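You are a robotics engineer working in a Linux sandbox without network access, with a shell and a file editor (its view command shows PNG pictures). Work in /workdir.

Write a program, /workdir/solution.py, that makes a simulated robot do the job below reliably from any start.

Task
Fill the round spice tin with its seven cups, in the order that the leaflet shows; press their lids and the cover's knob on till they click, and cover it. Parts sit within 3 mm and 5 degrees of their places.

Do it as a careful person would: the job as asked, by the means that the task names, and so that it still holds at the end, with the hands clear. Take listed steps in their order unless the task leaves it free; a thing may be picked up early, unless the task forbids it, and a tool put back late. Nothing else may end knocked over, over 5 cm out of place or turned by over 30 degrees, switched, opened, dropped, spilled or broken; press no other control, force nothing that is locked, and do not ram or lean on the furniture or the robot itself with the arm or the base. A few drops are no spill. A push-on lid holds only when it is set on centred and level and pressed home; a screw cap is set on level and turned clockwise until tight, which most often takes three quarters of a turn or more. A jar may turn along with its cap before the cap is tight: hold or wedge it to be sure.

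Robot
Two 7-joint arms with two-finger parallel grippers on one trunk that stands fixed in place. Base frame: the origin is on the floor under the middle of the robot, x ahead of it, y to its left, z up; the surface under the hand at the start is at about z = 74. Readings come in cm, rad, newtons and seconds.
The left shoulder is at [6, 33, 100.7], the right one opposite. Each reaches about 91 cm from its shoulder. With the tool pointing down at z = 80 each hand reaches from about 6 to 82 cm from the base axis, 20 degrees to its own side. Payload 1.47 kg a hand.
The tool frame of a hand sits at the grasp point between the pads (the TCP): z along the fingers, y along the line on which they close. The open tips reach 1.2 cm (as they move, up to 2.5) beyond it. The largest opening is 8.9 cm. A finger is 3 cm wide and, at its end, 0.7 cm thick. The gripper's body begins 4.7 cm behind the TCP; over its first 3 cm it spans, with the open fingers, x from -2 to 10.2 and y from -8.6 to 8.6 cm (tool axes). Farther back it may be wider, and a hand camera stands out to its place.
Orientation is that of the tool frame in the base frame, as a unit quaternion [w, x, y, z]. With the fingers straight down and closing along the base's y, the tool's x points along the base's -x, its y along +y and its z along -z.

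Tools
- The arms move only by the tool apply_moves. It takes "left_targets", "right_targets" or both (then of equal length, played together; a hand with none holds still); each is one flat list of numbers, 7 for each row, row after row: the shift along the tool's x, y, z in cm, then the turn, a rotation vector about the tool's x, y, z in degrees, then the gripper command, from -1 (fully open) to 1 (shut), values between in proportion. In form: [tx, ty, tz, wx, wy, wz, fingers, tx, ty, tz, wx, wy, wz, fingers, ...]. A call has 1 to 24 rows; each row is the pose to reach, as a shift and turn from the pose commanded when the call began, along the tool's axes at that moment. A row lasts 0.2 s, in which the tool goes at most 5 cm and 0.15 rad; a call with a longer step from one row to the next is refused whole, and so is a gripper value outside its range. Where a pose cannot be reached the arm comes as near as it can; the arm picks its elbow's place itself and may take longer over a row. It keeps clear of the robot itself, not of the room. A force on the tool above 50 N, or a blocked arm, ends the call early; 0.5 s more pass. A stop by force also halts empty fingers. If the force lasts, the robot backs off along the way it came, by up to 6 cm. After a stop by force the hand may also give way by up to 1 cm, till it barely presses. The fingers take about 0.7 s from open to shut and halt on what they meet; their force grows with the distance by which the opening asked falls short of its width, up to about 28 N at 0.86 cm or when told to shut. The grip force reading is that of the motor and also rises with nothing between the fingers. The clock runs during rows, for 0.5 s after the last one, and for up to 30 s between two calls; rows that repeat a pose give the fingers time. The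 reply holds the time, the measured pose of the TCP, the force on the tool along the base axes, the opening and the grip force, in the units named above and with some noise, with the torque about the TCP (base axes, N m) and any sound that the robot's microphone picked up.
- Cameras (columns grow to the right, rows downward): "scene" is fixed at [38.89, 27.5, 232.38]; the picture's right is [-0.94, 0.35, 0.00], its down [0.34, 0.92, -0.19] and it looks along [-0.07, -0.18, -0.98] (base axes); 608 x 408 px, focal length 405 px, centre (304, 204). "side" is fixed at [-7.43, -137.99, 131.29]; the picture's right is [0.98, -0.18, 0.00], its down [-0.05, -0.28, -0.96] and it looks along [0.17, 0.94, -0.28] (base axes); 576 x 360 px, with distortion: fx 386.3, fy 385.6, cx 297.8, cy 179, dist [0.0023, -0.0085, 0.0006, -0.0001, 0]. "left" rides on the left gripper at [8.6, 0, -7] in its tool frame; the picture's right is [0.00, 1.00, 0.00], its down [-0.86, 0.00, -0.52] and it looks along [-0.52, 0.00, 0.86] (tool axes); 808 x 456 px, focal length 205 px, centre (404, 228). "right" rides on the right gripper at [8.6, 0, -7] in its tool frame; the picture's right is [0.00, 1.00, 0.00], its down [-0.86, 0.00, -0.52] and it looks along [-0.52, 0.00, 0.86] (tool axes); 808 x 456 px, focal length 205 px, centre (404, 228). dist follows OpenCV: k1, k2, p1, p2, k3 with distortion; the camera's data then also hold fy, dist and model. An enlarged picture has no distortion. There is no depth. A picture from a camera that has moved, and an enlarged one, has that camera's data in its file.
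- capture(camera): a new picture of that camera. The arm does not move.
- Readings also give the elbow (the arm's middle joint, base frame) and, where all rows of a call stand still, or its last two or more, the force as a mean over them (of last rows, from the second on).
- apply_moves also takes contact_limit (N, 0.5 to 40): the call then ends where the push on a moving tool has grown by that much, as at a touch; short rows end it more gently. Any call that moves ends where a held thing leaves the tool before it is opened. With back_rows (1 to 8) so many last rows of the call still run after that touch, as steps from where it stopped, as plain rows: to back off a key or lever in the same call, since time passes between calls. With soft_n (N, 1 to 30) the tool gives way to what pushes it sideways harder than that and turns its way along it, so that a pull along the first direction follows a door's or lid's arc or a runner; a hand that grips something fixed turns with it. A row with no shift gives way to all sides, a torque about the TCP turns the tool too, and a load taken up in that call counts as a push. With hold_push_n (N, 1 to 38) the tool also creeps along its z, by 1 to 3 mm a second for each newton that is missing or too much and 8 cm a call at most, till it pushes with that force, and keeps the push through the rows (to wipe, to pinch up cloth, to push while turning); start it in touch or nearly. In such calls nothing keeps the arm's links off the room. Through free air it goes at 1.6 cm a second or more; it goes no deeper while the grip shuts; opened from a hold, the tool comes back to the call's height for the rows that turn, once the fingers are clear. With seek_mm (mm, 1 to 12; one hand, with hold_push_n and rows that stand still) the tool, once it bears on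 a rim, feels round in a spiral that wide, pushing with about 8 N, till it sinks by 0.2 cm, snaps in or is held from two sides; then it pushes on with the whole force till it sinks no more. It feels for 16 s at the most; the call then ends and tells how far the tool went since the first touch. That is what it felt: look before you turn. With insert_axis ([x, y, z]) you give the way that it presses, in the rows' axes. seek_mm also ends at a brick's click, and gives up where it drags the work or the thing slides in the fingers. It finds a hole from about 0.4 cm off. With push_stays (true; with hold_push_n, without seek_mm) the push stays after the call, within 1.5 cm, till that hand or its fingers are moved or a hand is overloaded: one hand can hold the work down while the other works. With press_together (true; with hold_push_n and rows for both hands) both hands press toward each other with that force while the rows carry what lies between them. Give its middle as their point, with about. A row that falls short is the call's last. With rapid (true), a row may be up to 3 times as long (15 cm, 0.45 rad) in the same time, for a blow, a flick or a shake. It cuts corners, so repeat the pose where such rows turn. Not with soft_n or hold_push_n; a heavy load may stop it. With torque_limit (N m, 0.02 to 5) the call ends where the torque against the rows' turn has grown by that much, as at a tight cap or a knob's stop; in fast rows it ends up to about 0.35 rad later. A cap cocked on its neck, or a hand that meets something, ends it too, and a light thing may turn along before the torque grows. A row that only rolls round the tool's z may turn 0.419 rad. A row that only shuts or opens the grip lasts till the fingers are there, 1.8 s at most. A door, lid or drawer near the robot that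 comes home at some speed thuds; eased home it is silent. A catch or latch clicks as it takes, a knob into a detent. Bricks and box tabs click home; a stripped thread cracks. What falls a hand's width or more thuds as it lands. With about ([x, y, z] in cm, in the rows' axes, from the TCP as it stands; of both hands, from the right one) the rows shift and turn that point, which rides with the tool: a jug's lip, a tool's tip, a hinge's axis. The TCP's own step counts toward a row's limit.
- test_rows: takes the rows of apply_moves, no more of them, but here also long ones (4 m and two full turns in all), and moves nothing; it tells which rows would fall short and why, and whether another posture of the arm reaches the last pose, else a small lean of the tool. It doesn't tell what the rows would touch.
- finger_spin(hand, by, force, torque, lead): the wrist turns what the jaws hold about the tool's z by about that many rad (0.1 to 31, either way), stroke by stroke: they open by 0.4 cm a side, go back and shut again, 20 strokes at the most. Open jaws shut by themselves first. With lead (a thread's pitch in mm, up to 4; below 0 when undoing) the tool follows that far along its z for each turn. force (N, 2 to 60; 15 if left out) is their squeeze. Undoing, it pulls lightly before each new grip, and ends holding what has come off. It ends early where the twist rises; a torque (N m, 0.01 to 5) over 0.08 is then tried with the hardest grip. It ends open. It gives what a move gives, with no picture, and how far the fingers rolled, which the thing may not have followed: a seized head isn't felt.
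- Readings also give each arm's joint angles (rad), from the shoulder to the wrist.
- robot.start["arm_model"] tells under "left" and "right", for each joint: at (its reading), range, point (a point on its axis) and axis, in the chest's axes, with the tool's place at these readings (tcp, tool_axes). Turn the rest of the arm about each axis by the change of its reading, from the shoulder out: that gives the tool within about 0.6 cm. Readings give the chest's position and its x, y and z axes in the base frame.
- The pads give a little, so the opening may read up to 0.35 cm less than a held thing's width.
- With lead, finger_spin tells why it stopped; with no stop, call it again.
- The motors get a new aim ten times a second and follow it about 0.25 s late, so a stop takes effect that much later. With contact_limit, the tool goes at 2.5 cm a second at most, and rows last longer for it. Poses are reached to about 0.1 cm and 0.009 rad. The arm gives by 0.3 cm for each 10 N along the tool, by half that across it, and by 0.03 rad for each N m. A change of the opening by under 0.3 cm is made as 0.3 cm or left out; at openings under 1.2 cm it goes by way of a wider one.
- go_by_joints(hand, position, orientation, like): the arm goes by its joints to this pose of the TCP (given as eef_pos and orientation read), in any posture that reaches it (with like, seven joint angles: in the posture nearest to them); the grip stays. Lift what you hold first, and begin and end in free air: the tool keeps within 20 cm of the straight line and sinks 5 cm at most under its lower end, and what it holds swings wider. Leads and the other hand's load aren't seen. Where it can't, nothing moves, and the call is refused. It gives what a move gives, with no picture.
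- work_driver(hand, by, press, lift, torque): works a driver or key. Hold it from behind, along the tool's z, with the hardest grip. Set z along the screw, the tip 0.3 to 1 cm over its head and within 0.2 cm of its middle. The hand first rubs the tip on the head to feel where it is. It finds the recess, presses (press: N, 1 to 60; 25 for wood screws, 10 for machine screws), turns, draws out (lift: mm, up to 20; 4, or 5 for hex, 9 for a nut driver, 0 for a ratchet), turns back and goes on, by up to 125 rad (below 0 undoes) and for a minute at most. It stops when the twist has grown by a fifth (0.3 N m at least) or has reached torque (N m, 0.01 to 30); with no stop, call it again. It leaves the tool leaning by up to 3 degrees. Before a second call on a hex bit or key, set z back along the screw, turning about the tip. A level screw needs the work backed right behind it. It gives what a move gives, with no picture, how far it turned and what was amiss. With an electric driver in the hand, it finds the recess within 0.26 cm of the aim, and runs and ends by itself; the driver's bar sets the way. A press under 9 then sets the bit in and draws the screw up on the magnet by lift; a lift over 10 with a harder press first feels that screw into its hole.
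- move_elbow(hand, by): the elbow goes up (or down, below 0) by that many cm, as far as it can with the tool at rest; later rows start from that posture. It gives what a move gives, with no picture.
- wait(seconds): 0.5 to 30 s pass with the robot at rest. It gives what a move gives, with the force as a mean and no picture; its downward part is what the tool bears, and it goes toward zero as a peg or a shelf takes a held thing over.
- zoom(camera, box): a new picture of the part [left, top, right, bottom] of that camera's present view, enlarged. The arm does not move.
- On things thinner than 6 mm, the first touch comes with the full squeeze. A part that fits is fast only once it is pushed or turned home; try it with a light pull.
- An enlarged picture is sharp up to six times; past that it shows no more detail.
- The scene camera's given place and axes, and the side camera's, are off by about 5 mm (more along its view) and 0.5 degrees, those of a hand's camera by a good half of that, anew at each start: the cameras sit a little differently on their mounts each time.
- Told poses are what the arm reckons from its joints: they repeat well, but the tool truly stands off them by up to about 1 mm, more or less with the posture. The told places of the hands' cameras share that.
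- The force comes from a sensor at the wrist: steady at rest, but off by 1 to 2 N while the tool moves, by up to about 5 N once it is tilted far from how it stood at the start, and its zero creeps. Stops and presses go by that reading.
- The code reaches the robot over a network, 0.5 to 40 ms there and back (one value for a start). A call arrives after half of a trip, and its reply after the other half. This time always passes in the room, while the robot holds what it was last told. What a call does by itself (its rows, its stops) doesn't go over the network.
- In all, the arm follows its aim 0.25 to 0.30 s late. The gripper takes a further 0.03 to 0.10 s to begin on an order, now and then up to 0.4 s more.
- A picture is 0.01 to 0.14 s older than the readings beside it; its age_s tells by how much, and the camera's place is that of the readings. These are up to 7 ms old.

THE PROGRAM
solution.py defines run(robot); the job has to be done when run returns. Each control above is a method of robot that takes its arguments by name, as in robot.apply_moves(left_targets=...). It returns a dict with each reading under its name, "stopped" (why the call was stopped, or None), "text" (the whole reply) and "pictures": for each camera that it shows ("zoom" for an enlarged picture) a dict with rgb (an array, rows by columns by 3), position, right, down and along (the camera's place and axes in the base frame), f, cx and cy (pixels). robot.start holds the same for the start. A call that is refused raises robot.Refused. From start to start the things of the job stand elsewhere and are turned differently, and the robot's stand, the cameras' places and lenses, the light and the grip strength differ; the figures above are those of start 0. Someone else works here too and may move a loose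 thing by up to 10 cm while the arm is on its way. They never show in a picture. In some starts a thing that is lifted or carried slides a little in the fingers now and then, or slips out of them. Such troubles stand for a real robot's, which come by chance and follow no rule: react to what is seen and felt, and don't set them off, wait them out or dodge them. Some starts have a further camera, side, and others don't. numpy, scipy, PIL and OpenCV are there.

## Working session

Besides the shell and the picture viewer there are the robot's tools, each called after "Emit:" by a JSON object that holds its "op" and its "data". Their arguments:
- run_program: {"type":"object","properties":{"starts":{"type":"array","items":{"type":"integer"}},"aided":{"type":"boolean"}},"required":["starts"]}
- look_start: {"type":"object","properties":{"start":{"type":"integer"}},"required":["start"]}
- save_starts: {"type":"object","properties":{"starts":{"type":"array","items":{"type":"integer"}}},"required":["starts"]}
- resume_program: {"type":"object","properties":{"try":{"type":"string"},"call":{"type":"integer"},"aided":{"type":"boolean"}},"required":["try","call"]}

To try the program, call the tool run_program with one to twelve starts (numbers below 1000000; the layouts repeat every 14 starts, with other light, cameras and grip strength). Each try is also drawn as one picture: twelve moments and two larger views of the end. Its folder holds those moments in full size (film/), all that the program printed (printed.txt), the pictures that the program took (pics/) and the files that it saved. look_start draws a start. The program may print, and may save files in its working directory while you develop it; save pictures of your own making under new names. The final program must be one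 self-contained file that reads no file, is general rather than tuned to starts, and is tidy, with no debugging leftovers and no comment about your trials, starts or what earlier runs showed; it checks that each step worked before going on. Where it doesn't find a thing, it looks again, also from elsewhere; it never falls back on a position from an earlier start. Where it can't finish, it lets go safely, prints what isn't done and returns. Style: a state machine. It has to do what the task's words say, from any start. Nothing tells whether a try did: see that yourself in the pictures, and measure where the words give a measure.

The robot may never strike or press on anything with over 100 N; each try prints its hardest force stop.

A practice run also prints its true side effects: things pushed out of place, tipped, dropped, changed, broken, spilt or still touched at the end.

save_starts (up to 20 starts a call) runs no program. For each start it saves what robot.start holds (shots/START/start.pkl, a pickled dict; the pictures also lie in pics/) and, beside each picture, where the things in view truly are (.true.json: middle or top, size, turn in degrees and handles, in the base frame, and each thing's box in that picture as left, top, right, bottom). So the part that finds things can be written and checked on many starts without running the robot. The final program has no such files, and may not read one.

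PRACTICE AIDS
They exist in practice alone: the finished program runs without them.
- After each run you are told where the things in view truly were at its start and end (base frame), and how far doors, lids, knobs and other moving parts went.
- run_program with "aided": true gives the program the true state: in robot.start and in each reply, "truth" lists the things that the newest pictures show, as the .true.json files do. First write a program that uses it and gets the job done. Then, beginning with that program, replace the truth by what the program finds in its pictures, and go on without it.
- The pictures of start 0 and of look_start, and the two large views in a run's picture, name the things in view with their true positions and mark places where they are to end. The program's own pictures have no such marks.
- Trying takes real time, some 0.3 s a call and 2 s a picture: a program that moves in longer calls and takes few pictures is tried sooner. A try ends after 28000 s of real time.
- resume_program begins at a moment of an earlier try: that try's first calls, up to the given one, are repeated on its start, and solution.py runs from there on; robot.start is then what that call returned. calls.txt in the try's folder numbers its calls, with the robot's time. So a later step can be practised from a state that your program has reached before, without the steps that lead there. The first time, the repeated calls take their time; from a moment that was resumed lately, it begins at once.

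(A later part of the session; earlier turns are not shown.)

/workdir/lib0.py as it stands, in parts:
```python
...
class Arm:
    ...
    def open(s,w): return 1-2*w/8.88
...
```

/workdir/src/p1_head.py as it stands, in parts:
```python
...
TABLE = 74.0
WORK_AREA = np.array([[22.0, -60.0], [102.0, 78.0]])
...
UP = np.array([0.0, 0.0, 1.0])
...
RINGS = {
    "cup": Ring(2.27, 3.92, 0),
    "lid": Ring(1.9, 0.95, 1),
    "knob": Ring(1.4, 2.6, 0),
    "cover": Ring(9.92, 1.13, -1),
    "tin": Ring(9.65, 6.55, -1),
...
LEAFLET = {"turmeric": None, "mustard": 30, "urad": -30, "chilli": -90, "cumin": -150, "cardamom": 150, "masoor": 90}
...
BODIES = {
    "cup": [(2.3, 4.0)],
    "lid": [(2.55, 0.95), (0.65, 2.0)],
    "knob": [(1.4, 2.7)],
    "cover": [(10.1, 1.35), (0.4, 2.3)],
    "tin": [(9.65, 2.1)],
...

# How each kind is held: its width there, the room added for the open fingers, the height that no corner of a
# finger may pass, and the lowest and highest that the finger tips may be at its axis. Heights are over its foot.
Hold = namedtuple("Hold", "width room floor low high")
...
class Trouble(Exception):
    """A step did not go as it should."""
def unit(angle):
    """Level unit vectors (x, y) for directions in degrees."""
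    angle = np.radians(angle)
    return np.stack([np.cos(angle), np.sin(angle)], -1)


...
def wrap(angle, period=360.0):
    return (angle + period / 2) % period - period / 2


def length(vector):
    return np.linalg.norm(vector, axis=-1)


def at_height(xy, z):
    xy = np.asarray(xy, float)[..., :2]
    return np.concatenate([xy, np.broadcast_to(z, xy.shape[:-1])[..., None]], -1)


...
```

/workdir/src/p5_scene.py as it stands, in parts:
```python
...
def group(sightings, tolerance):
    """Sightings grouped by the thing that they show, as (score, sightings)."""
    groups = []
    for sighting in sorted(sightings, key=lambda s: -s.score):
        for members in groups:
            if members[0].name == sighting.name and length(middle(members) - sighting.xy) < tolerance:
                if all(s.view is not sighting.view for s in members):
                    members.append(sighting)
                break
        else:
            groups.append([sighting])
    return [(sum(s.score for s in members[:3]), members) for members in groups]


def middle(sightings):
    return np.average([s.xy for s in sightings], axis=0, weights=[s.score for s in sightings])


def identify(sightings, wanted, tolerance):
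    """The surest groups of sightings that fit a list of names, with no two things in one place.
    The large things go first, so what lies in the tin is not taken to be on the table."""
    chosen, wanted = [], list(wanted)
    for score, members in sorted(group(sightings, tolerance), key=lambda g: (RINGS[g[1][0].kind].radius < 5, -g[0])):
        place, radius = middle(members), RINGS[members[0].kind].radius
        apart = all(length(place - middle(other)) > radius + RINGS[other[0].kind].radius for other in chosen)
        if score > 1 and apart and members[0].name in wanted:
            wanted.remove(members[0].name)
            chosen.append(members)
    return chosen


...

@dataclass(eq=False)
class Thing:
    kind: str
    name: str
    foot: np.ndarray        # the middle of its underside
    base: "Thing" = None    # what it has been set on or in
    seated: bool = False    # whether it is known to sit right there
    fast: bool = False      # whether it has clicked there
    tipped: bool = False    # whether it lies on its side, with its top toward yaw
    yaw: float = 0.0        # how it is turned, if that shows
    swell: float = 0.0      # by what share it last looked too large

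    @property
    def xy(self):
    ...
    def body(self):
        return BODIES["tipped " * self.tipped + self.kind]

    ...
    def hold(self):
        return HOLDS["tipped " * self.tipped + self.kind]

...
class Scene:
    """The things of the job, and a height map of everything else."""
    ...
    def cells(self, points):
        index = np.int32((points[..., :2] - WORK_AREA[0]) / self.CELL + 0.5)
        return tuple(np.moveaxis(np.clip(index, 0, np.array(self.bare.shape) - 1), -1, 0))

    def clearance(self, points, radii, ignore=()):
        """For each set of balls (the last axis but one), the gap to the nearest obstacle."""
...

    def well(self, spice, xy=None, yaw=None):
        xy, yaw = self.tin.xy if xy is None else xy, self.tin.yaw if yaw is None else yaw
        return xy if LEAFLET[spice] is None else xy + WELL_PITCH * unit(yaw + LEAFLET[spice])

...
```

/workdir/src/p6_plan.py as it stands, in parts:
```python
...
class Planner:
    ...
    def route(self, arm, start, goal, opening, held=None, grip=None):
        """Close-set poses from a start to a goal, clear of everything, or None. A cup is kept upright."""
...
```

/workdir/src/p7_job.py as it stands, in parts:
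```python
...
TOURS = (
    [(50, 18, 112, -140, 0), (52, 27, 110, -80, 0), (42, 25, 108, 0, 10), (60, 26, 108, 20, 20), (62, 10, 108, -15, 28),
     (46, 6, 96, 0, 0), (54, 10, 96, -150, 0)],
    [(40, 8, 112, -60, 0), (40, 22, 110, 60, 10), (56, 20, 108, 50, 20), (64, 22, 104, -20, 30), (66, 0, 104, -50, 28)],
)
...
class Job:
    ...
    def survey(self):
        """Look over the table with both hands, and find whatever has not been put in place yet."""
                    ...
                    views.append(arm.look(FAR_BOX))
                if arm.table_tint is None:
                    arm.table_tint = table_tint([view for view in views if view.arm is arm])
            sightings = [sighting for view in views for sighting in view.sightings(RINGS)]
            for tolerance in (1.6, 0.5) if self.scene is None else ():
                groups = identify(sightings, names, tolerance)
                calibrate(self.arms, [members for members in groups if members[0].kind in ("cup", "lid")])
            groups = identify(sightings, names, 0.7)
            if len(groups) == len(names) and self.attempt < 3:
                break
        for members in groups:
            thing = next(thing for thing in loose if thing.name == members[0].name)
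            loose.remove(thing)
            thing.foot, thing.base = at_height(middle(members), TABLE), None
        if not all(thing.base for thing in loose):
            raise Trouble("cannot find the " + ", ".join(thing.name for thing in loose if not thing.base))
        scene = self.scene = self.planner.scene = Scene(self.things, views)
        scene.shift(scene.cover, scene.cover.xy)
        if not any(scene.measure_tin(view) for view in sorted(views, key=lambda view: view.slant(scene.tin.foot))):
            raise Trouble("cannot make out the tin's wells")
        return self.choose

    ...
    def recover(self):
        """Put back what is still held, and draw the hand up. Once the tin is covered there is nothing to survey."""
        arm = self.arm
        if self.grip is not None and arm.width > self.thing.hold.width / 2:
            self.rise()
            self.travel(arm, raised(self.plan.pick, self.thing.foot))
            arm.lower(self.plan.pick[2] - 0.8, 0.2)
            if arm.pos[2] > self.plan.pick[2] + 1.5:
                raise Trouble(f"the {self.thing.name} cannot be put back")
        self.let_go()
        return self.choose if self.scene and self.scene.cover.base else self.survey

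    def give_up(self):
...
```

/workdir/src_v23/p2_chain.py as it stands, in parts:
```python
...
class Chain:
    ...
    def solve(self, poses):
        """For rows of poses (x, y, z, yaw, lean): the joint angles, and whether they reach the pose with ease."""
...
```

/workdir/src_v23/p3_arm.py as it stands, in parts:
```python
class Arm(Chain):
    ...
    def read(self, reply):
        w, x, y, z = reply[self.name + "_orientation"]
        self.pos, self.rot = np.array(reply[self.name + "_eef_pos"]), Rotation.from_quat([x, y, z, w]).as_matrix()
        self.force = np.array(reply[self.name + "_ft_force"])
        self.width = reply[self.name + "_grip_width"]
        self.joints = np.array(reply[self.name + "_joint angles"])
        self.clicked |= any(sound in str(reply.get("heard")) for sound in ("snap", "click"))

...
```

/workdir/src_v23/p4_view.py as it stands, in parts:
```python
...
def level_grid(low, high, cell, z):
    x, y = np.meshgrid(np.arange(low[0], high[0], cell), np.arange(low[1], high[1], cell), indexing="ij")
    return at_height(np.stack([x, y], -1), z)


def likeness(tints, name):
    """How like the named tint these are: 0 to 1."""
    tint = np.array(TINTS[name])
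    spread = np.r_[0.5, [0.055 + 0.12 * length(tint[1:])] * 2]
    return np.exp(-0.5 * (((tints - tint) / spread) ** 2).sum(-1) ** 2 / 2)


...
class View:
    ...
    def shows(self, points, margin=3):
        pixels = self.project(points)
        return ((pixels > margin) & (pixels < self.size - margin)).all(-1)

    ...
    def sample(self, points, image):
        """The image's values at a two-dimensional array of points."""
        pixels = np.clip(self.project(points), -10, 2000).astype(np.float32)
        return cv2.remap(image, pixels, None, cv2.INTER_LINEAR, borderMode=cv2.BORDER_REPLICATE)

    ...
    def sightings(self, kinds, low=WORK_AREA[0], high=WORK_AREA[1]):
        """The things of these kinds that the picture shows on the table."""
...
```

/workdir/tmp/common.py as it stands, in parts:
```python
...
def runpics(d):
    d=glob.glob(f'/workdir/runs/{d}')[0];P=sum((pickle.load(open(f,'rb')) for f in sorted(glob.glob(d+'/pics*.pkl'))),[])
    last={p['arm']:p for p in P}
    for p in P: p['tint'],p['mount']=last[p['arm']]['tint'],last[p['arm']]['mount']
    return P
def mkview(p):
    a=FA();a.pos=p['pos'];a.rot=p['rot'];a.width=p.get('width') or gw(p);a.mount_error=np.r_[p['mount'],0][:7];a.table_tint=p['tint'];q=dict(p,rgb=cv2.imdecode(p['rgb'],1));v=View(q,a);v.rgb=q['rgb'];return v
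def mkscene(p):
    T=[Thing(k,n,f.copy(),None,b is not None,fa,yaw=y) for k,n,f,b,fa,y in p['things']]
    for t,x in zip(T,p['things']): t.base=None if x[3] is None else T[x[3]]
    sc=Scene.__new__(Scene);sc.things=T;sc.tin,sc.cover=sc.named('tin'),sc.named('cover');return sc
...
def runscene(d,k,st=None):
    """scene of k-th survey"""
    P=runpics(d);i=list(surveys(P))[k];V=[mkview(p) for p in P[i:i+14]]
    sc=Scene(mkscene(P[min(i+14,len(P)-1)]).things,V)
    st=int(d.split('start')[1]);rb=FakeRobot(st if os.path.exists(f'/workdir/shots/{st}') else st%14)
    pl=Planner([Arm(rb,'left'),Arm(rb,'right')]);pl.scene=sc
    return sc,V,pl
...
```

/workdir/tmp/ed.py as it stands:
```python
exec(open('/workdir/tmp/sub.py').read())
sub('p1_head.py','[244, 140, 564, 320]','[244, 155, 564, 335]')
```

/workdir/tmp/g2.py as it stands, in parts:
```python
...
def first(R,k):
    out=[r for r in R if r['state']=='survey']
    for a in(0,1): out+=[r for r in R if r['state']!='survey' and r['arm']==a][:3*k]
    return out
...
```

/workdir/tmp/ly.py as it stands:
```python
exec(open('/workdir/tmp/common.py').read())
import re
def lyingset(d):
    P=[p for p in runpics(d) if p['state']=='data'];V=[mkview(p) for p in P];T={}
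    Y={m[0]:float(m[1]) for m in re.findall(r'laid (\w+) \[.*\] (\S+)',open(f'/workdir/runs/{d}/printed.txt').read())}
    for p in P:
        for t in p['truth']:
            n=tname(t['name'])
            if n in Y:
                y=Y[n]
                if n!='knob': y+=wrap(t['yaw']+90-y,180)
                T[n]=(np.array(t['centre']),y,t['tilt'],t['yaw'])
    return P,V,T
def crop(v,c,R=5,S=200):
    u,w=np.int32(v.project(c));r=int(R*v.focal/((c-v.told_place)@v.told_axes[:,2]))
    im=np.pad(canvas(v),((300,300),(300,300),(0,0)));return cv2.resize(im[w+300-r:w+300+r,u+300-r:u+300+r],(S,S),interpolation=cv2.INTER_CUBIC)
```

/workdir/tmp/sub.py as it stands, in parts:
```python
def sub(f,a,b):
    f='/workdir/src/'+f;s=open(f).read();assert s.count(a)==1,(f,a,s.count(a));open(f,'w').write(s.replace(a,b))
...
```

```bash
cd /workdir && sed -i 's/    base: "Thing" = None    # what/    base: object = None     # what/' src/p5_scene.py && time python3 tmp/n2.py 2>&1 | tail -60
```

```text
(0, 0.45, 0.7, 0.9) 0.2 cup min 0.25 ratio [0.86 0.92 0.92] err 6.0
(0, 0.45, 0.7, 0.9) 0.2 knob min 0.34 ratio [0.89 0.92 0.95] err 6.0
(0, 0.45, 0.7, 0.9) 0.3 cup min 0.33 ratio [0.88 0.95 0.96] err 6.0
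(0, 0.45, 0.7, 0.9) 0.3 knob min 0.45 ratio [0.89 0.91 0.96] err 6.0
(0, 0.45, 0.7, 0.9) 0.45 cup min 0.42 ratio [0.93 0.97 0.97] err 6.0
(0, 0.45, 0.7, 0.9) 0.45 knob min 0.56 ratio [0.91 0.92 0.96] err 6.0
(0, 0.7, 0.9, 0.97) 0.2 cup min 0.24 ratio [0.93 0.94 0.96] err 88.0
(0, 0.7, 0.9, 0.97) 0.2 knob min 0.34 ratio [0.96 0.99 1.  ] err 176.0
(0, 0.7, 0.9, 0.97) 0.3 cup min 0.32 ratio [0.91 0.95 0.98] err 88.0
(0, 0.7, 0.9, 0.97) 0.3 knob min 0.44 ratio [0.96 0.98 1.  ] err 179.0
(0, 0.7, 0.9, 0.97) 0.45 cup min 0.41 ratio [0.92 0.96 0.99] err 6.0
(0, 0.7, 0.9, 0.97) 0.45 knob min 0.54 ratio [0.95 0.97 0.98] err 16.0
(0.0, 0.3, 0.6) 0.2 cup min 0.22 ratio [0.99 0.99 1.  ] err 89.0
(0.0, 0.3, 0.6) 0.2 knob min 0.34 ratio [0.94 0.94 0.99] err 136.0
(0.0, 0.3, 0.6) 0.3 cup min 0.3 ratio [0.99 0.99 1.  ] err 89.0
(0.0, 0.3, 0.6) 0.3 knob min 0.45 ratio [0.93 0.96 0.97] err 6.0
(0.0, 0.3, 0.6) 0.45 cup min 0.39 ratio [1. 1. 1.] err 90.0
(0.0, 0.3, 0.6) 0.45 knob min 0.56 ratio [0.93 0.96 0.97] err 3.0
(0.5, 0.85, 0.95) 0.2 cup min 0.27 ratio [0.95 0.96 0.99] err 89.0
(0.5, 0.85, 0.95) 0.2 knob min 0.39 ratio [0.97 0.97 1.  ] err 169.0
(0.5, 0.85, 0.95) 0.3 cup min 0.36 ratio [0.9  0.96 0.98] err 4.0
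(0.5, 0.85, 0.95) 0.3 knob min 0.47 ratio [0.96 0.97 1.  ] err 169.0
(0.5, 0.85, 0.95) 0.45 cup min 0.46 ratio [0.9  0.93 0.95] err 6.0
(0.5, 0.85, 0.95) 0.45 knob min 0.57 ratio [0.95 0.96 0.97] err 16.0
202 turmeric [48.9  6.2] -3 w0.35 [-0.41  0.43 -1.06] w0.00 [0. 0. 0.]
202 chilli [38.3 24.2] -33 w2.79 [-0.8   1.2  -0.11] w0.00 [0. 0. 0.]
202 urad [54.8 19. ] 5 w0.33 [-0.01  0.13 -0.06] w0.46 [-0.45 -0.04  0.03]
202 mustard [ 46.4 -12.1] 6 w0.98 [-1.01  0.13  0.04] w0.00 [0. 0. 0.]
202 cardamom [ 53.6 -18.7] -5 w0.44 [-0.31 -0.06 -0.34] w0.35 [-0.38 -0.02  0.02]
202 cumin [57.9 11.4] -74 w2.21 [-0.64  0.39 -0.43] w0.84 [-0.57 -0.05  0.02]
203 turmeric [ 79.1 -20.1] 159 w3.24 [-0.31  0.44 -1.23] w0.00 [0. 0. 0.]
203 chilli [40.2  0.1] 98 w0.87 [-0.99  1.1  -0.03] w1.07 [-0.3  -0.03  0.03]
203 urad [ 36.5 -18. ] 85 w2.09 [-0.27  0.16 -0.14] w0.08 [-0.24 -0.01  0.03]
203 mustard [52.  -4.7] -175 w0.21 [-0.58  0.08  0.07] w0.60 [-0.31 -0.03  0.02]
203 cumin [37.6 13.3] 13 w1.02 [-0.81  0.33 -0.28] w0.00 [0. 0. 0.]
205 chilli [ 39.6 -17. ] 1 w1.39 [-0.66  1.17 -0.09] w0.00 [0. 0. 0.]
205 urad [46.5 22. ] -41 w1.67 [ 0.07  0.15 -0.09] w0.00 [ 0.01  0.06 -0.01]
205 masoor [70.1 -4.8] -97 w1.32 [-0.23  0.77 -0.6 ] w2.00 [-0.31 -0.05  0.02]
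205 cardamom [38.4  9.3] 24 w1.00 [-0.72 -0.07 -0.49] w0.00 [0. 0. 0.]
205 cumin [61.5 -0.2] 39 w0.67 [-1.06  0.29 -0.21] w2.16 [-0.22 -0.04  0.01]
208 turmeric [39.6 18.4] -114 w1.20 [-0.34  0.44 -1.28] w0.35 [-0.46 -0.01 -0.01]
208 chilli [40.5 -0.7] 38 w1.23 [-1.03  1.19 -0.12] w0.03 [-0.21  0.02  0.03]
208 urad [50.3 19.8] -43 w2.17 [ 0.14  0.14 -0.08] w0.10 [-0.54 -0.01 -0.02]
208 masoor [ 52.  -14.7] -11 w0.54 [-0.21  0.64 -0.33] w0.37 [-0.32 -0.02  0.02]
208 cardamom [ 38.5 -19. ] 128 w0.64 [-0.7  -0.07 -0.38] w0.51 [-0.24 -0.03  0.03]
208 cumin [42.4 -9.4] -12 w0.56 [-0.51  0.31 -0.2 ] w0.00 [0. 0. 0.]
304 masoor [47.6  0.1] -62 w0.86 [-0.25  0.77 -0.56] w0.86 [-0.52 -0.05  0.01]
305 masoor [ 61.8 -20.2] 99 w2.50 [-0.68  0.72 -0.43] w0.05 [-0.06 -0.01  0.02]
real	1m11.341s
user	1m10.171s
sys	0m1.366s
```

```bash
cd /workdir && python3 - <<'E'
exec(open('/workdir/tmp/ly.py').read())
P,V,T=lyingset('024_start202')
for v in V: print(v.told_place,v.told_axes[:,2],end=' ; ')
print()
G=level_grid([30,-40],[96,46],5,76.3);W=[]
for y in range(0,180,10):
    w=0
    for e in (0,180):
        ax=at_height(unit(y+e),0.);p=G+2*ax
        w=w+sum(np.maximum(0,(v.told_place-p)@ax/length(v.told_place-p)-.1)*v.shows(p,15) for v in V)
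    W.append(w)
print(np.min(W,0).round(1));print(sum(v.shows(G,15) for v in V))
E
```

```text
[ 43.49  12.35 119.  ] [ 0.39  0.33 -0.86] ; [ 53.61  18.51 117.  ] [-0.09  0.51 -0.86] ; [ 49.22  25.13 116.39] [-0.36 -0.   -0.93] ; [ 65.44  28.08 117.54] [-0.18 -0.07 -0.98] ; [ 66.25   8.92 118.22] [-0.05  0.02 -1.  ] ; [ 54.58   6.1  102.97] [-0.51  0.   -0.86] ; [ 46.54   5.6  102.96] [ 0.45  0.26 -0.86] ; [ 43.34 -12.31 118.94] [ 0.4  -0.33 -0.85] ; [ 53.57 -18.44 116.96] [-0.09 -0.51 -0.86] ; [ 49.37 -25.09 116.35] [-0.36 -0.   -0.93] ; [ 65.48 -28.05 117.57] [-0.18  0.07 -0.98] ; [ 66.31  -8.86 118.28] [-0.05 -0.01 -1.  ] ; [ 54.76  -6.   103.06] [-0.52 -0.   -0.86] ; [ 46.48  -5.58 102.98] [ 0.45 -0.26 -0.86] ; [ 44.46   0.66 118.98] [-0.26  0.45 -0.86] ; [ 43.57  28.4  118.36] [-0.18 -0.31 -0.93] ; [ 59.61  24.45 117.52] [-0.13 -0.15 -0.98] ; [ 67.86  20.75 114.39] [-0.02  0.01 -1.  ] ; [ 68.86  -3.18 114.29] [-0.03  0.04 -1.  ] ; [ 44.37  -0.45 118.97] [-0.26 -0.45 -0.86] ; [ 43.56 -28.44 118.41] [-0.18  0.31 -0.93] ; [ 59.75 -24.51 117.56] [-0.13  0.15 -0.98] ; [ 67.87 -20.62 114.41] [-0.02 -0.01 -1.  ] ; [ 68.9    3.27 114.28] [-0.03 -0.04 -1.  ] ; 
[[0.1 0.1 0.3 0.6 0.8 1.  1.1 0.8 0.6 0.8 1.  1.  0.8 0.6 0.3 0.1 0.1 0.1]
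 [0.1 0.3 0.4 0.8 0.8 0.9 1.2 1.4 0.8 1.3 1.2 0.9 0.8 0.6 0.4 0.3 0.1 0.1]
 [0.1 0.3 0.3 0.5 0.8 0.8 0.8 1.  0.9 1.  0.8 0.7 0.8 0.5 0.3 0.3 0.1 0.1]
 [0.5 0.6 0.4 0.4 0.5 0.5 0.3 0.3 0.3 0.4 0.3 0.5 0.5 0.4 0.4 0.6 0.5 0.3]
 [0.5 0.6 0.6 0.7 0.5 0.6 0.5 0.2 0.  0.2 0.5 0.6 0.5 0.7 0.6 0.6 0.5 0.4]
 [0.5 0.6 0.7 0.7 0.8 1.  1.2 1.5 1.4 1.5 1.2 1.  0.8 0.7 0.7 0.6 0.5 0.4]
 [0.5 0.6 0.7 0.9 1.3 1.5 1.7 2.  2.2 2.1 1.7 1.5 1.3 0.9 0.7 0.6 0.4 0.3]
 [0.7 0.8 0.9 1.1 1.5 2.  2.3 2.4 2.8 2.4 2.3 2.1 1.5 1.  0.9 0.8 0.7 0.2]
 [0.4 0.9 1.  1.4 1.7 2.2 3.  3.2 3.3 3.2 3.  2.3 1.7 1.4 1.  0.9 0.4 0.2]
 [0.3 0.3 1.1 1.3 1.8 2.2 2.7 2.7 3.2 2.7 2.7 2.2 1.5 1.3 0.8 0.3 0.3 0.2]
 [0.3 0.4 1.1 1.3 1.4 2.3 2.9 2.8 2.9 2.8 2.8 2.3 1.4 1.3 1.1 0.4 0.3 0. ]
 [0.2 0.4 0.8 1.3 1.5 1.8 1.9 2.2 2.3 2.2 2.3 2.  1.6 1.3 0.8 0.4 0.2 0. ]
 [0.2 0.4 0.8 1.  1.2 1.5 1.9 2.1 2.1 2.1 1.9 1.2 1.2 1.  0.8 0.4 0.2 0.2]
 [0.2 0.3 0.6 0.6 1.  1.1 1.2 1.8 2.  1.6 1.2 1.1 0.8 0.6 0.6 0.3 0.  0. ]]
[[ 5  5  6  6  8  7  7  5  4  5  7  7  8  5  6  5  5  5]
 [ 6  7 10  9  9 10 10  8  6  8 10 10  9  9  9  7  6  5]
 [ 6  9  9 10 10 10 10 10  8 10 10 10 10 10  9  8  7  5]
 [ 8  9  9 10 11 10 10 12 11 12 10 10 10 10  9  9  8  7]
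 [ 9 10 11 10 12 14 14 11 12 11 14 13 11 10 11 10  9  8]
 [ 8 10 11 11 14 16 15 16 16 15 15 15 13 11 11 10  8  8]
 [ 8  9  9 11 13 17 18 19 18 18 18 17 13 11  9  9  8  7]
 [ 9 10 11 12 12 16 18 17 18 17 18 15 13 11 11 10  8  6]
 [ 8 10 10 11 12 14 15 16 16 16 15 14 12 11 10 10  7  7]
 [ 8  8 10 11 12 15 15 16 16 16 16 15 11 11 10  8  8  7]
 [ 8  8 10 10 11 16 16 14 14 14 15 15 11  9  8  7  7  5]
 [ 6  7  8  8  9 12 12 12 12 12 12 12  9  9  8  7  6  4]
 [ 5  6  8  8  9 10 12 12 12 12 11  9  9  8  8  6  5  4]
 [ 4  5  6  7  8  8  9 12 12 11  9  8  8  7  5  5  4  3]]
```

```bash
cd /workdir && python3 - <<'E'
exec(open('/workdir/tmp/sub.py').read())
sub('p1_head.py','''
# How each kind is held:''','''# The kinds that can tip over, as cylinders (radius, from, to) along their axis, from the middle of the widest.
PROFILES = {"cup": [(2.3, -2.0, 2.0)], "knob": [(1.4, -0.6, 0.75), (1.03, -1.9, 0.0)]}

# How each kind is held:''')
sub('p5_scene.py','''@dataclass(eq=False)''','''def lying_match(kind, grid, yaws, views):
    """For each yaw and each point of a grid on the table, how well the pictures suit a thing that lies there.
    Level cuts through the thing are compared with where the pictures agree on its colour at those levels."""
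    radius, offsets = PROFILES[kind][0][0], grid[:55, :55, :2] - grid[27, 27, :2]
    match = np.zeros((len(yaws), *grid.shape[:2]), np.float32)
    for height in radius * np.array([0, 0.45, 0.7, 0.9]):
        points, colour, count = grid + (radius + height) * UP, 0.0, 0.1
        for view in views:
            tints, shown = view.sample(points, view.tints) - view.arm.table_tint, view.shows(points)
            colour += shown * (np.clip(tints[..., 0], -0.2, 0.5) / 0.7 if kind == "cup" else likeness(tints, "black"))
            count += shown
        for i, yaw in enumerate(yaws):
            along, out = offsets @ unit(yaw), np.hypot(offsets @ unit(yaw + 90), height)
            depth = np.max([np.min([r - out, along - low, high - along], 0) for r, low, high in PROFILES[kind]], 0)
            inner, outer = (np.maximum(side * depth, 0) * np.exp(-(depth / 0.25) ** 2) for side in (1, -1))
            match[i] += cv2.filter2D(colour / count, -1, inner / inner.sum() - outer / outer.sum()) / 4
    return match


def spice_votes(foot, yaw, views):
    """Above zero if this end of a lying cup shows spice; below zero if it mirrors the table, as the bottom does."""
    radius, _, end = PROFILES["cup"][0]
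    axis, steps = at_height(unit(yaw), 0.0), np.linspace(-0.8, 0.8, 3)[:, None]
    points = foot + end * axis + (radius + 0.3 + steps[:, None]) * UP + steps * np.cross(axis, UP)
    votes = 0.0
    for view in views:
        ray = view.told_place - points[1, 1]
        tint = np.median(view.sample(points, view.tints), (0, 1)) - view.arm.table_tint
        votes += view.shows(points).all() * max(0, ray @ axis / length(ray) - 0.1) * np.sign(length(tint[1:]) - 0.08)
    return votes


@dataclass(eq=False)''')
sub('p5_scene.py','''    def well(self, spice''','''    def find_tipped(self, thing, views, missing):
        """Look for one of the missing things lying on its side, where the table was bare. Returns whether it does."""
        if thing.kind not in PROFILES:
            return False
        grid, yaws = level_grid(*WORK_AREA, 0.15, TABLE), np.arange(0, 360, 5)
        free = (self.bare[self.cells(grid)] > 0) & (self.clearance(grid[..., None, :], np.zeros(1), missing) > 0.5)
        match = lying_match(thing.kind, grid, yaws, views) * free
        if match.max() < 0.22:
            return False
        turn, x, y = np.unravel_index(match.argmax(), match.shape)
        thing.foot, thing.yaw, thing.tipped = grid[x, y], yaws[turn], True
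        if thing.kind == "cup":
            thing.yaw = max(thing.yaw, thing.yaw + 180, key=lambda yaw: spice_votes(thing.foot, yaw, views))
        return True

    def well(self, spice''')
sub('p7_job.py','''            thing.foot, thing.base = at_height(middle(members), TABLE), None
        if not all(thing.base for thing in loose):
            raise Trouble("cannot find the " + ", ".join(thing.name for thing in loose if not thing.base))
''','''            thing.foot, thing.base, thing.tipped = at_height(middle(members), TABLE), None, False
        missing = [thing for thing in loose if not thing.base]
        for i, thing in enumerate(missing):
            if not (self.scene and self.scene.find_tipped(thing, views, missing[i:])):
                raise Trouble(f"cannot find the {thing.name}")
''')
sub('p7_job.py','''    [(40, 8, 112, -60, 0), (40, 22, 110, 60, 10), (56, 20, 108, 50, 20), (64, 22, 104, -20, 30), (66, 0, 104, -50, 28)],''','''    [(36, 8, 102, -90, 10), (40, 8, 112, -60, 0), (40, 22, 110, 60, 10), (56, 20, 108, 50, 20), (64, 22, 104, -20, 30),
     (66, 0, 104, -50, 28)],''')
E
cat > tmp/n3.py <<'E'
exec(open('/workdir/tmp/ly.py').read())
for s in (202,203,205,208):
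    d=f'024_start{s}';P,V,T=lyingset(d)
    A=runpics(d);V0=[mkview(p) for p in A[:14]]
    names=[*LEAFLET,*['lid']*7,'knob','cover','tin']
    things=[Thing(g[0].kind,g[0].name,at_height(middle(g),TABLE)) for g in identify([x for v in V0 for x in v.sightings(RINGS)],names,.7)]
    sc=Scene(things,V0);loose=list(things)
    S=[x for v in V for x in v.sightings(RINGS)]
    for sco,g in group(S,.7):
        for n,t in T.items():
            if length(t[0][:2]-middle(g))<4: print('  spurious',n,g[0].name,round(sco,2),len(g))
    for g in identify(S,names,.7):
        t=next(t for t in loose if t.name==g[0].name)
        if t.name in T: print('  FOUND AS UPRIGHT',t.name,middle(g),T[t.name][0],[round(x.score,2) for x in g]);continue
        loose.remove(t);t.foot=at_height(middle(g),TABLE)
    for i,t in enumerate(loose):
        t0=time.time();ok=sc.find_tipped(t,V,loose[i:]);n=min(T,key=lambda n:length(T[n][0][:2]-t.xy))
        print(s,t.name,ok,n,T[n][0][:2]-t.xy,round(wrap(t.yaw-T[n][1])),round(time.time()-t0,1))
    print('extra',[sc.find_tipped(Thing(k,k,np.zeros(3)),V,[]) for k in PROFILES])
E
time python3 tmp/n3.py
```

```text
  spurious knob knob 2.7 9
  spurious knob knob 2.0 5
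  spurious cardamom urad 1.73 10
  spurious knob knob 0.63 1
  spurious cardamom urad 0.6 1
  spurious chilli urad 1.62 10
  spurious urad urad 1.3 9
  spurious chilli chilli 0.51 1
  spurious mustard urad 1.14 5
  spurious urad urad 0.46 1
  spurious turmeric urad 1.04 7
  spurious cumin urad 1.16 7
  spurious cardamom urad 0.38 1
  spurious mustard urad 0.67 2
  spurious chilli chilli 0.35 1
  spurious cumin knob 0.35 1
  spurious turmeric urad 0.67 2
  spurious knob knob 0.35 1
  spurious mustard knob 0.33 1
  spurious cardamom urad 0.29 1
  spurious cumin cumin 0.25 1
  FOUND AS UPRIGHT knob [ 38.4  -10.99] [ 38.3 -11.   75.4] [np.float64(0.92), np.float64(0.9), np.float64(0.88), np.float64(0.8), np.float64(0.72), np.float64(0.7), np.float64(0.6), np.float64(0.56), np.float64(0.56)]
  FOUND AS UPRIGHT urad [ 53.71 -18.33] [54.8 19.  76.3] [np.float64(0.67), np.float64(0.54), np.float64(0.52), np.float64(0.43), np.float64(0.36), np.float64(0.35), np.float64(0.34), np.float64(0.32), np.float64(0.3), np.float64(0.26)]
202 urad True turmeric [-0.1   0.05] -2 9.4
202 cumin True urad [-0.2  0.1] 0 9.6
202 knob True knob [-0.5   0.25] -6 10.8
202 chilli True mustard [-0.05  0.05] -1 9.3
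202 cardamom True chilli [-0.05 -0.1 ] -2 8.9
202 turmeric True cardamom [-0.05  0.05] -5 9.5
202 mustard True cumin [-0.1  0. ] 4 9.4
extra [False, False]
  spurious knob knob 2.17 6
  spurious knob knob 1.92 3
  spurious knob knob 1.89 4
  spurious knob knob 0.61 1
  spurious chilli urad 1.5 3
  spurious turmeric urad 1.46 9
  spurious cumin urad 1.4 10
  spurious mustard urad 1.21 5
  spurious turmeric turmeric 0.47 1
  spurious mustard urad 1.24 8
  spurious urad urad 0.6 2
  spurious urad knob 0.26 1
  spurious urad knob 0.25 1
  FOUND AS UPRIGHT knob [ 65.3  -23.59] [ 65.7 -23.3  75.3] [np.float64(0.9), np.float64(0.75), np.float64(0.52), np.float64(0.51), np.float64(0.49), np.float64(0.47)]
  FOUND AS UPRIGHT urad [40.28  0.28] [ 36.5 -18.   76.3] [np.float64(0.57), np.float64(0.53), np.float64(0.4)]
203 knob True knob [ 0.05 -0.05] -3 10.4
203 cumin True mustard [0.  0.1] 0 9.2
203 turmeric True cumin [0.15 0.1 ] 2 9.7
203 chilli True chilli [0.05 0.1 ] 2 9.4
203 urad True urad [-0.05  0.  ] 0 9.3
203 mustard True turmeric [-0.05  0.15] 1 9.2
extra [False, False]
  spurious knob knob 2.35 12
  spurious knob knob 2.0 4
  spurious masoor urad 1.63 4
  spurious cumin urad 1.56 7
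  spurious knob knob 1.41 6
  spurious urad urad 1.59 9
  spurious urad urad 0.54 1
  spurious cardamom urad 1.18 7
  spurious cardamom urad 0.38 1
  spurious chilli urad 0.37 1
  spurious chilli urad 0.98 4
  spurious masoor knob 0.27 1
  spurious masoor masoor 0.27 1
  FOUND AS UPRIGHT knob [51.41  3.72] [51.5  3.7 75.4] [np.float64(0.82), np.float64(0.78), np.float64(0.75), np.float64(0.73), np.float64(0.73), np.float64(0.72), np.float64(0.7), np.float64(0.68), np.float64(0.65), np.float64(0.65), np.float64(0.64), np.float64(0.5)]
  FOUND AS UPRIGHT urad [69.9  -4.53] [46.5 22.  76.3] [np.float64(0.62), np.float64(0.53), np.float64(0.47), np.float64(0.44)]
205 knob True knob [-0.2  0.4] 4 9.9
205 urad True urad [-0.1 -0.2] 1 8.6
205 masoor True cardamom [ 0.05 -0.15] 1 8.8
205 cardamom True cumin [-0.1 -0.2] 1 9.1
205 chilli True chilli [ 0.05 -0.05] -6 9.1
205 cumin True masoor [-0.05  0.  ] 2 8.9
extra [False, True]
  spurious knob knob 2.43 11
  spurious knob knob 1.33 2
  spurious turmeric urad 1.96 7
  spurious chilli urad 1.45 4
  spurious urad urad 1.52 10
  spurious masoor urad 1.32 11
  spurious cumin urad 1.31 9
  spurious urad urad 0.75 2
  spurious cumin urad 0.45 1
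  spurious urad urad 0.44 1
  spurious masoor urad 0.4 1
  spurious urad urad 0.39 1
  spurious cardamom urad 1.15 3
  spurious urad urad 0.36 1
  spurious knob knob 0.36 1
  spurious chilli urad 0.33 1
  spurious masoor urad 0.31 1
  spurious chilli knob 0.26 1
  FOUND AS UPRIGHT knob [51.39 28.96] [51.4 29.2 75.4] [np.float64(0.82), np.float64(0.81), np.float64(0.8), np.float64(0.78), np.float64(0.74), np.float64(0.71), np.float64(0.69), np.float64(0.59), np.float64(0.53), np.float64(0.42), np.float64(0.35)]
  FOUND AS UPRIGHT urad [39.95 18.33] [50.3 19.8 76.3] [np.float64(0.72), np.float64(0.67), np.float64(0.57), np.float64(0.55), np.float64(0.51), np.float64(0.34), np.float64(0.3)]
208 urad True cumin [0.15 0.05] 2 10.2
208 knob True knob [-0.15  0.55] 1 11.7
208 masoor True urad [-0.05  0.  ] -2 9.9
208 cumin True turmeric [ 0.05 -0.05] -1 10.2
208 turmeric True chilli [0.05 0.05] 2 10.0
208 cardamom True masoor [0.   0.15] 1 9.9
208 chilli True cardamom [0.15 0.05] -3 9.9
extra [False, False]
real	6m25.824s
user	6m23.694s
sys	0m9.378s
```

```bash
cd /workdir && cat > tmp/n4.py <<'E'
exec(open('/workdir/tmp/ly.py').read())
def solid(kind,grid,axes,views,levels=(1,1.45,1.7,1.9)):
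    radius, offsets = PROFILES[kind][0][0], grid[:55, :55, :2] - grid[27, 27, :2]
    match = np.zeros((len(axes), *grid.shape[:2]), np.float32)
    for z in radius * np.array(levels):
        points, colour, count = grid + z * UP, 0.0, 0.1
        for view in views:
            tints, shown = view.sample(points, view.tints) - view.arm.table_tint, view.shows(points)
            colour += shown * (np.clip(tints[..., 0], -0.2, 0.5) / 0.7 if kind == "cup" else likeness(tints, "black"))
            count += shown
        for i, ax in enumerate(axes):
            o=at_height(offsets,z-(1.95 if ax[2] else radius))
            along, out = o@ax, length(np.cross(o,ax))
            depth = np.max([np.min([r - out, along - low+ax[2], high +ax[2]- along], 0) for r, low, high in PROFILES[kind]], 0)
            inner, outer = (np.maximum(side * depth, 0) * np.exp(-(depth / 0.25) ** 2) for side in (1, -1))
            match[i] += cv2.filter2D(colour / count, -1, inner / inner.sum() - outer / outer.sum()) / len(levels)
    return match[:,25:-25,25:-25].max((1,2))
AX=np.vstack([UP,at_height(unit(np.arange(0,360,10)),0.)])
def test(kind,c,V):
    m=solid(kind,level_grid(c-5,c+5,.15,TABLE),AX,V);return np.array([m[0],m[1:].max()])
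for s in (202,203,205,208):
    P,V,T=lyingset(f'024_start{s}');print('lying',*[f'{n[:4]}{test("knob" if n=="knob" else "cup",t[0],V[:14])}' for n,t in T.items()])
for s in range(200,212):
    P=runpics(f'020_start{s}');V=[mkview(p) for p in P[:14]];sc=mkscene(P[14])
    print('up',*[f'{t.name[:4]}{test(t.kind,t.foot,V)}' for t in sc.things if t.kind in PROFILES])
E
time python3 tmp/n4.py; grep -h "identify 0.7" runs/020*/log.txt
```

```text
lying turm[0.32 0.41] chil[0.26 0.34] urad[0.32 0.4 ] must[0.27 0.36] card[0.25 0.35] cumi[0.24 0.31] knob[0.35 0.42]
lying turm[0.22 0.29] chil[0.25 0.34] urad[0.24 0.31] must[0.3 0.4] cumi[0.29 0.36] knob[0.41 0.49]
lying chil[0.24 0.31] urad[0.36 0.43] maso[0.25 0.32] card[0.3  0.38] cumi[0.28 0.35] knob[0.42 0.44]
lying turm[0.3  0.38] chil[0.29 0.35] urad[0.33 0.39] maso[0.26 0.35] card[0.24 0.32] cumi[0.3  0.39] knob[0.34 0.4 ]
up turm[0.22 0.14] must[0.04 0.04] urad[0.49 0.33] chil[-0.  0.] cumi[0.02 0.02] card[0.12 0.1 ] maso[0.25 0.18] knob[0.54 0.48]
up turm[0.18 0.12] must[0.03 0.02] urad[0.44 0.37] chil[-0.01 -0.01] cumi[0.03 0.03] card[0.1  0.08] maso[0.13 0.08] knob[0.43 0.39]
up turm[0.21 0.12] must[0.02 0.03] urad[0.49 0.35] chil[-0.    0.01] cumi[0.07 0.04] card[0.13 0.11] maso[0.17 0.12] knob[0.42 0.45]
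up turm[0.16 0.09] must[0.03 0.04] urad[0.38 0.33] chil[-0.01 -0.01] cumi[0.01 0.02] card[0.06 0.05] maso[0.2  0.15] knob[0.48 0.48]
up turm[0.18 0.12] must[-0.01 -0.  ] urad[0.52 0.4 ] chil[-0.01 -0.01] cumi[0.   0.02] card[0.1 0.1] maso[0.12 0.09] knob[0.51 0.49]
up turm[0.16 0.09] must[0.01 0.01] urad[0.52 0.38] chil[-0.01 -0.  ] cumi[-0.  0.] card[0.07 0.09] maso[0.2  0.15] knob[0.5 0.4]
up turm[0.2  0.12] must[0.03 0.02] urad[0.46 0.37] chil[0.   0.01] cumi[0.02 0.03] card[0.1  0.09] maso[0.13 0.11] knob[0.52 0.4 ]
up turm[0.2  0.12] must[0.02 0.02] urad[0.39 0.36] chil[-0.    0.01] cumi[0.03 0.01] card[0.09 0.09] maso[0.22 0.16] knob[0.43 0.39]
up turm[0.21 0.13] must[-0.01  0.01] urad[0.5  0.34] chil[-0.01  0.01] cumi[0.02 0.03] card[0.09 0.09] maso[0.19 0.13] knob[0.48 0.43]
up turm[0.15 0.11] must[0.01 0.02] urad[0.47 0.32] chil[-0.01  0.01] cumi[0.03 0.03] card[0.12 0.11] maso[0.16 0.1 ] knob[0.51 0.4 ]
up turm[0.2  0.11] must[0.01 0.  ] urad[0.53 0.37] chil[-0.01 -0.  ] cumi[0.05 0.03] card[0.03 0.05] maso[0.2  0.14] knob[0.43 0.38]
up turm[0.19 0.1 ] must[-0.01 -0.  ] urad[0.39 0.32] chil[0.   0.01] cumi[-0.    0.01] card[0.09 0.1 ] maso[0.1  0.11] knob[0.45 0.49]
   identify 0.7 17 17 [(2.24, 'mustard'), (2.67, 'chilli'), (2.71, 'cover')]
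   identify 0.7 17 17 [(2.17, 'mustard'), (2.62, 'chilli'), (2.76, 'cumin')]
   identify 0.7 4 4 [(2.92, 'cover'), (2.93, 'knob'), (2.93, 'lid')]
   identify 0.7 4 4 [(2.84, 'cover'), (2.88, 'lid'), (2.93, 'knob')]
   identify 0.7 4 4 [(2.86, 'lid'), (2.91, 'cover'), (2.94, 'knob')]
   identify 0.7 4 4 [(2.85, 'cover'), (2.86, 'lid'), (2.94, 'knob')]
   identify 0.7 4 4 [(2.83, 'cover'), (2.88, 'lid'), (2.94, 'knob')]
   identify 0.7 4 4 [(2.83, 'lid'), (2.85, 'cover'), (2.93, 'knob')]
   identify 0.7 4 4 [(2.9, 'cover'), (2.92, 'lid'), (2.93, 'knob')]
   identify 0.7 4 4 [(2.85, 'cover'), (2.92, 'lid'), (2.94, 'knob')]
   identify 0.7 4 4 [(2.84, 'cover'), (2.94, 'knob'), (2.94, 'lid')]
   identify 0.7 4 4 [(2.86, 'cover'), (2.93, 'lid'), (2.94, 'knob')]
   identify 0.7 17 17 [(2.43, 'lid'), (2.47, 'mustard'), (2.59, 'tin')]
   identify 0.7 17 17 [(1.85, 'cover'), (2.04, 'mustard'), (2.53, 'turmeric')]
   identify 0.7 11 11 [(1.31, 'cover'), (2.63, 'lid'), (2.89, 'knob')]
   identify 0.7 3 3 [(1.39, 'cover'), (2.88, 'knob'), (2.92, 'tin')]
   identify 0.7 17 17 [(2.13, 'mustard'), (2.43, 'chilli'), (2.47, 'urad')]
   identify 0.7 17 17 [(2.57, 'tin'), (2.62, 'masoor'), (2.64, 'chilli')]
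   identify 0.7 17 17 [(2.43, 'cover'), (2.48, 'chilli'), (2.54, 'mustard')]
   identify 0.7 17 17 [(2.07, 'cumin'), (2.6, 'mustard'), (2.64, 'cover')]
   identify 0.7 17 17 [(2.49, 'mustard'), (2.52, 'lid'), (2.56, 'chilli')]
   identify 0.7 17 17 [(2.57, 'mustard'), (2.59, 'cover'), (2.61, 'cumin')]
   identify 0.7 17 17 [(2.51, 'mustard'), (2.67, 'cardamom'), (2.67, 'cover')]
   identify 0.7 17 17 [(1.61, 'lid'), (2.29, 'masoor'), (2.48, 'mustard')]
   identify 0.7 17 17 [(2.29, 'tin'), (2.61, 'cover'), (2.64, 'cardamom')]
   identify 0.7 14 14 [(2.5, 'chilli'), (2.63, 'cardamom'), (2.67, 'cover')]
   identify 0.7 11 11 [(2.77, 'cover'), (2.86, 'tin'), (2.87, 'lid')]
   identify 0.7 17 17 [(2.27, 'mustard'), (2.56, 'chilli'), (2.58, 'cardamom')]
real	0m22.906s
user	0m22.276s
sys	0m0.386s
```

```bash
cd /workdir && python3 - <<'E'
exec(open('/workdir/tmp/sub.py').read())
cut('p5_scene.py','def lying_match(','def spice_votes','''def shape_match(kind, grid, axes, views):
    """For each direction of a thing's axis and each point of a grid on the table, how well the pictures suit
    the thing being there so. Level cuts through it are compared with where they agree on its colour."""
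    profile, offsets = PROFILES[kind], grid[:55, :55] - grid[27, 27]
    radius, upright = profile[0][0], -profile[-1][1]
    match = np.zeros((len(axes), *grid.shape[:2]), np.float32)
    for height in radius * np.array([1, 1.45, 1.7, 1.9]):
        points, colour, count = grid + height * UP, 0.0, 0.1
        for view in views:
            tints, shown = view.sample(points, view.tints) - view.arm.table_tint, view.shows(points)
            colour += shown * (np.clip(tints[..., 0], -0.2, 0.5) / 0.7 if kind == "cup" else likeness(tints, "black"))
            count += shown
        for i, axis in enumerate(axes):
            cut = offsets if axis[2] else offsets + (height - radius) * UP
            along, out = cut @ axis, length(np.cross(cut, axis))
            depth = np.max([np.min([r - out, along - low, high - along], 0) for r, low, high in profile], 0)
            inner, outer = (np.maximum(side * depth, 0) * np.exp(-(depth / 0.25) ** 2) for side in (1, -1))
            match[i] += cv2.filter2D(np.float32(colour / count), -1, inner / inner.sum() - outer / outer.sum()) / 4
    return match


'''.replace('''    profile, offsets = PROFILES[kind], grid[:55, :55] - grid[27, 27]
    radius, upright = profile[0][0], -profile[-1][1]
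''','''    profile, radius, offsets = PROFILES[kind], BODIES[kind][0][0], grid[:55, :55] - grid[27, 27]
'''))
cut('p5_scene.py','    def find_tipped(','    def well(','''    def find_tipped(self, thing, views, missing):
        """See whether a thing lies on its side: where it was sighted or, if it is missing, where the table was bare."""
        grid, yaws = level_grid(*WORK_AREA, 0.15, TABLE), np.arange(0, 360, 5)
        if thing in missing:
            likely = (self.bare[self.cells(grid)] > 0) & (self.clearance(grid[:, :, None], np.zeros(1), missing) > 0.5)
        else:
            likely = length(grid - thing.foot) < 2
        match = likely * shape_match(thing.kind, grid, [*at_height(unit(yaws), 0.0), UP], views)
        best, x, y = np.unravel_index(match.argmax(), match.shape)
        thing.tipped = bool(best < len(yaws) and match.max() > 0.25)
        if thing.tipped:
            thing.foot, thing.yaw = grid[x, y], yaws[best]
            if thing.kind == "cup":
                thing.yaw = max(thing.yaw, thing.yaw + 180, key=lambda yaw: spice_votes(thing.foot, yaw, views))

''')
sub('p5_scene.py','''    """Sightings grouped by the thing that they show, as (score, sightings)."""''','''    """Sightings grouped by the thing that they show, the best of each group first."""''')
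sub('p5_scene.py','''    return [(sum(s.score for s in members[:3]), members) for members in groups]
''','''    return groups


def certainty(sightings):
    """How sure a group of sightings is: 0 to 3."""
    return sum(s.score for s in sightings[:3])
''')
sub('p5_scene.py','''    for score, members in sorted(group(sightings, tolerance), key=lambda g: (RINGS[g[1][0].kind].radius < 5, -g[0])):''','''    for members in sorted(group(sightings, tolerance), key=lambda g: (RINGS[g[0].kind].radius < 5, -certainty(g))):''')
sub('p5_scene.py','if score > 1 and apart','if certainty(members) > 1 and apart')
cut('p7_job.py','            if len(groups) == len(names)','        scene = self.scene = self.planner','''            if len(groups) == len(names) and self.attempt < 3 and not any(thing.tipped for thing in loose):
                break
        for members in groups:
            thing = next(thing for thing in loose if thing.name == members[0].name)
            loose.remove(thing)
            thing.foot, thing.base = at_height(middle(members), TABLE), None
            thing.tipped = thing.tipped and certainty(members) < 2.8
            if thing.tipped:
                self.scene.find_tipped(thing, views, [])
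        missing = [thing for thing in loose if not thing.base]
        for i, thing in enumerate(missing):
            if self.scene and thing.kind in PROFILES:
                self.scene.find_tipped(thing, views, missing[i:])
            if not thing.tipped:
                raise Trouble(f"cannot find the {thing.name}")
''')
sub('p5_scene.py','BODIES["tipped " * self.tipped + self.kind]','BODIES["tipped " + self.kind if self.tipped else self.kind]')
sub('p5_scene.py','HOLDS["tipped " * self.tipped + self.kind]','HOLDS["tipped " + self.kind if self.tipped else self.kind]')
sub('p7_job.py','''                raise Trouble(f"the {self.thing.name} cannot be put back")
''','''                raise Trouble(f"the {self.thing.name} cannot be put back")
        elif self.grip is not None:
            self.thing.tipped = self.thing.kind in PROFILES
''')
sub('p7_job.py','''        """Put back what is still held, and draw the hand up. Once the tin is covered there is nothing to survey."""''','''        """Put back what is still held, and draw the hand up. What has fallen counts as tipped until it is seen
        to stand. Once the tin is covered there is nothing to survey."""''')
E
cat > tmp/n5.py <<'E'
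exec(open('/workdir/tmp/ly.py').read())
for s in range(200,212):
    P=runpics(f'020_start{s}');V=[mkview(p) for p in P[:14]]
    g=identify([x for v in V for x in v.sightings(['knob'])],['knob'],.7)[0];print(s,middle(g),round(certainty(g),2),len(g))
# routes from the end of the survey to steep picks
sc,V,pl=runscene('020_start203',0)
for arm in pl.arms:
    prev=arm.rest_pose
    for pose in [*TOURS[0],*TOURS[1]]:
        pose=np.array(pose)*[1,arm.side,1,arm.side,1];print(arm.solve(pose)[1][0],pl.route(arm,prev,pose,8.8) is not None,pl.route(arm,arm.rest_pose,pose,8.8) is not None,end='; ');prev=pose
    print()
E
python3 tmp/n5.py; grep -B3 -A3 "^7[0-9] " runs/024_start203/log.txt | cut -c1-150 | head -40
```

```text
200 [45.35 -8.79] 2.9 8
201 [76.87  9.75] 2.87 7
202 [87.39  7.67] 2.91 6
203 [ 87.14 -18.22] 2.97 5
204 [ 86.81 -22.16] 2.95 4
205 [58.57  0.  ] 2.95 10
206 [57.15  2.5 ] 2.88 8
207 [ 75.26 -16.79] 2.97 7
208 [ 44.42 -24.68] 2.95 6
209 [55.59 -4.46] 2.93 8
210 [ 76.   -16.42] 2.96 6
211 [ 86.88 -30.42] 2.93 4
True True True; True True True; True True True; True True True; True True True; True True True; True True True; True True True; True True True; True True True; True True True; True True True; True True True; 
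True True True; True True True; True True True; True True True; True True True; True True True; True True True; True True True; True True True; True True True; True True True; True True True; True True True; 
67 116.3 go_by r [39.65, 2.2, 87.38] f [0.0, 0.1, -0.2] tq [0.03, 0.0, 0.01] w 4.6 q [-1.5 -0.7  2.3  1.7  0.1  1.4 -0.9]   
68 117.0 apply r [39.83, 0.74, 87.32] f [0.3, -0.3, -0.6] tq [0.06, 0.04, -0.02] w 4.6 q    
69 120.9 apply r [39.83, 0.79, 83.62] f [0.2, -0.5, -0.2] tq [0.1, 0.01, -0.02] w 4.6 q    
70 124.0 apply r [39.86, 0.72, 79.87] f [0.5, -0.3, -0.3] tq [0.07, 0.07, -0.04] w 4.6 q    
71 128.0 apply r [39.81, 0.8, 78.57] f [0.2, -0.3, 0.5] tq [0.02, 0.03, -0.03] w 4.6 q  stopped in row 16 (right hand): the force on the tool changed 
72 129.0 apply r [39.81, 0.8, 78.57] f [0.4, -0.3, 0.0] tq [0.0, 0.04, -0.03] w 4.6 q  stopped in row 3 (right hand): the force on the tool changed by
73 130.3 apply r [39.82, 0.79, 78.58] f [0.3, -0.2, 0.0] tq [0.03, 0.03, -0.02] w 5.17 q    
74 131.8 apply r [39.83, 0.67, 86.7] f [0.3, 0.0, -0.2] tq [-0.01, 0.03, -0.01] w 5.17 q    
75 132.5 apply r [39.7, 2.14, 87.34] f [0.5, -0.1, 0.2] tq [0.03, 0.05, -0.04] w 5.17 q    
76 134.8 go_by r [36.89, -5.23, 87.13] f [0.2, -0.4, 0.2] tq [0.06, 0.02, 0.01] w 5.17 q [-0.7 -0.4  1.4  2.4  0.6  0.9 -1.3]   
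77 136.4 go_by r [33.77, -11.22, 86.94] f [0.4, -0.7, -0.1] tq [0.09, 0.01, 0.03] w 5.17 q [-0.4 -0.6  0.9  2.8  1.3  1.  -2. ]   
79 139.0 go_by r [32.71, -24.73, 97.43] f [0.1, -0.1, 0.1] tq [0.01, -0.03, 0.02] w 5.17 q [-0.4 -1.   0.5  2.8  0.6  1.2 -0.9]   
80 140.4 go_by r [28.01, -32.97, 106.03] f [0.5, -0.2, -0.4] tq [0.04, 0.07, 0.0] w 5.17 q [-1.  -1.1  0.5  2.4  0.4  1.8 -0.6]   
81 141.8 go_by l [38.79, 30.61, 97.31] f [0.0, 0.0, 0.0] tq [-0.01, -0.03, 0.01] w 8.89 q [-1.1 -0.5  1.   2.2  0.4  1.5 -0.2]   
82 143.5 go_by l [46.27, 27.81, 91.08] f [0.3, -0.2, -0.2] tq [-0.02, 0.0, -0.01] w 8.89 q [-2.  -0.5  1.9  1.9  0.5  1.6 -0. ]   
```

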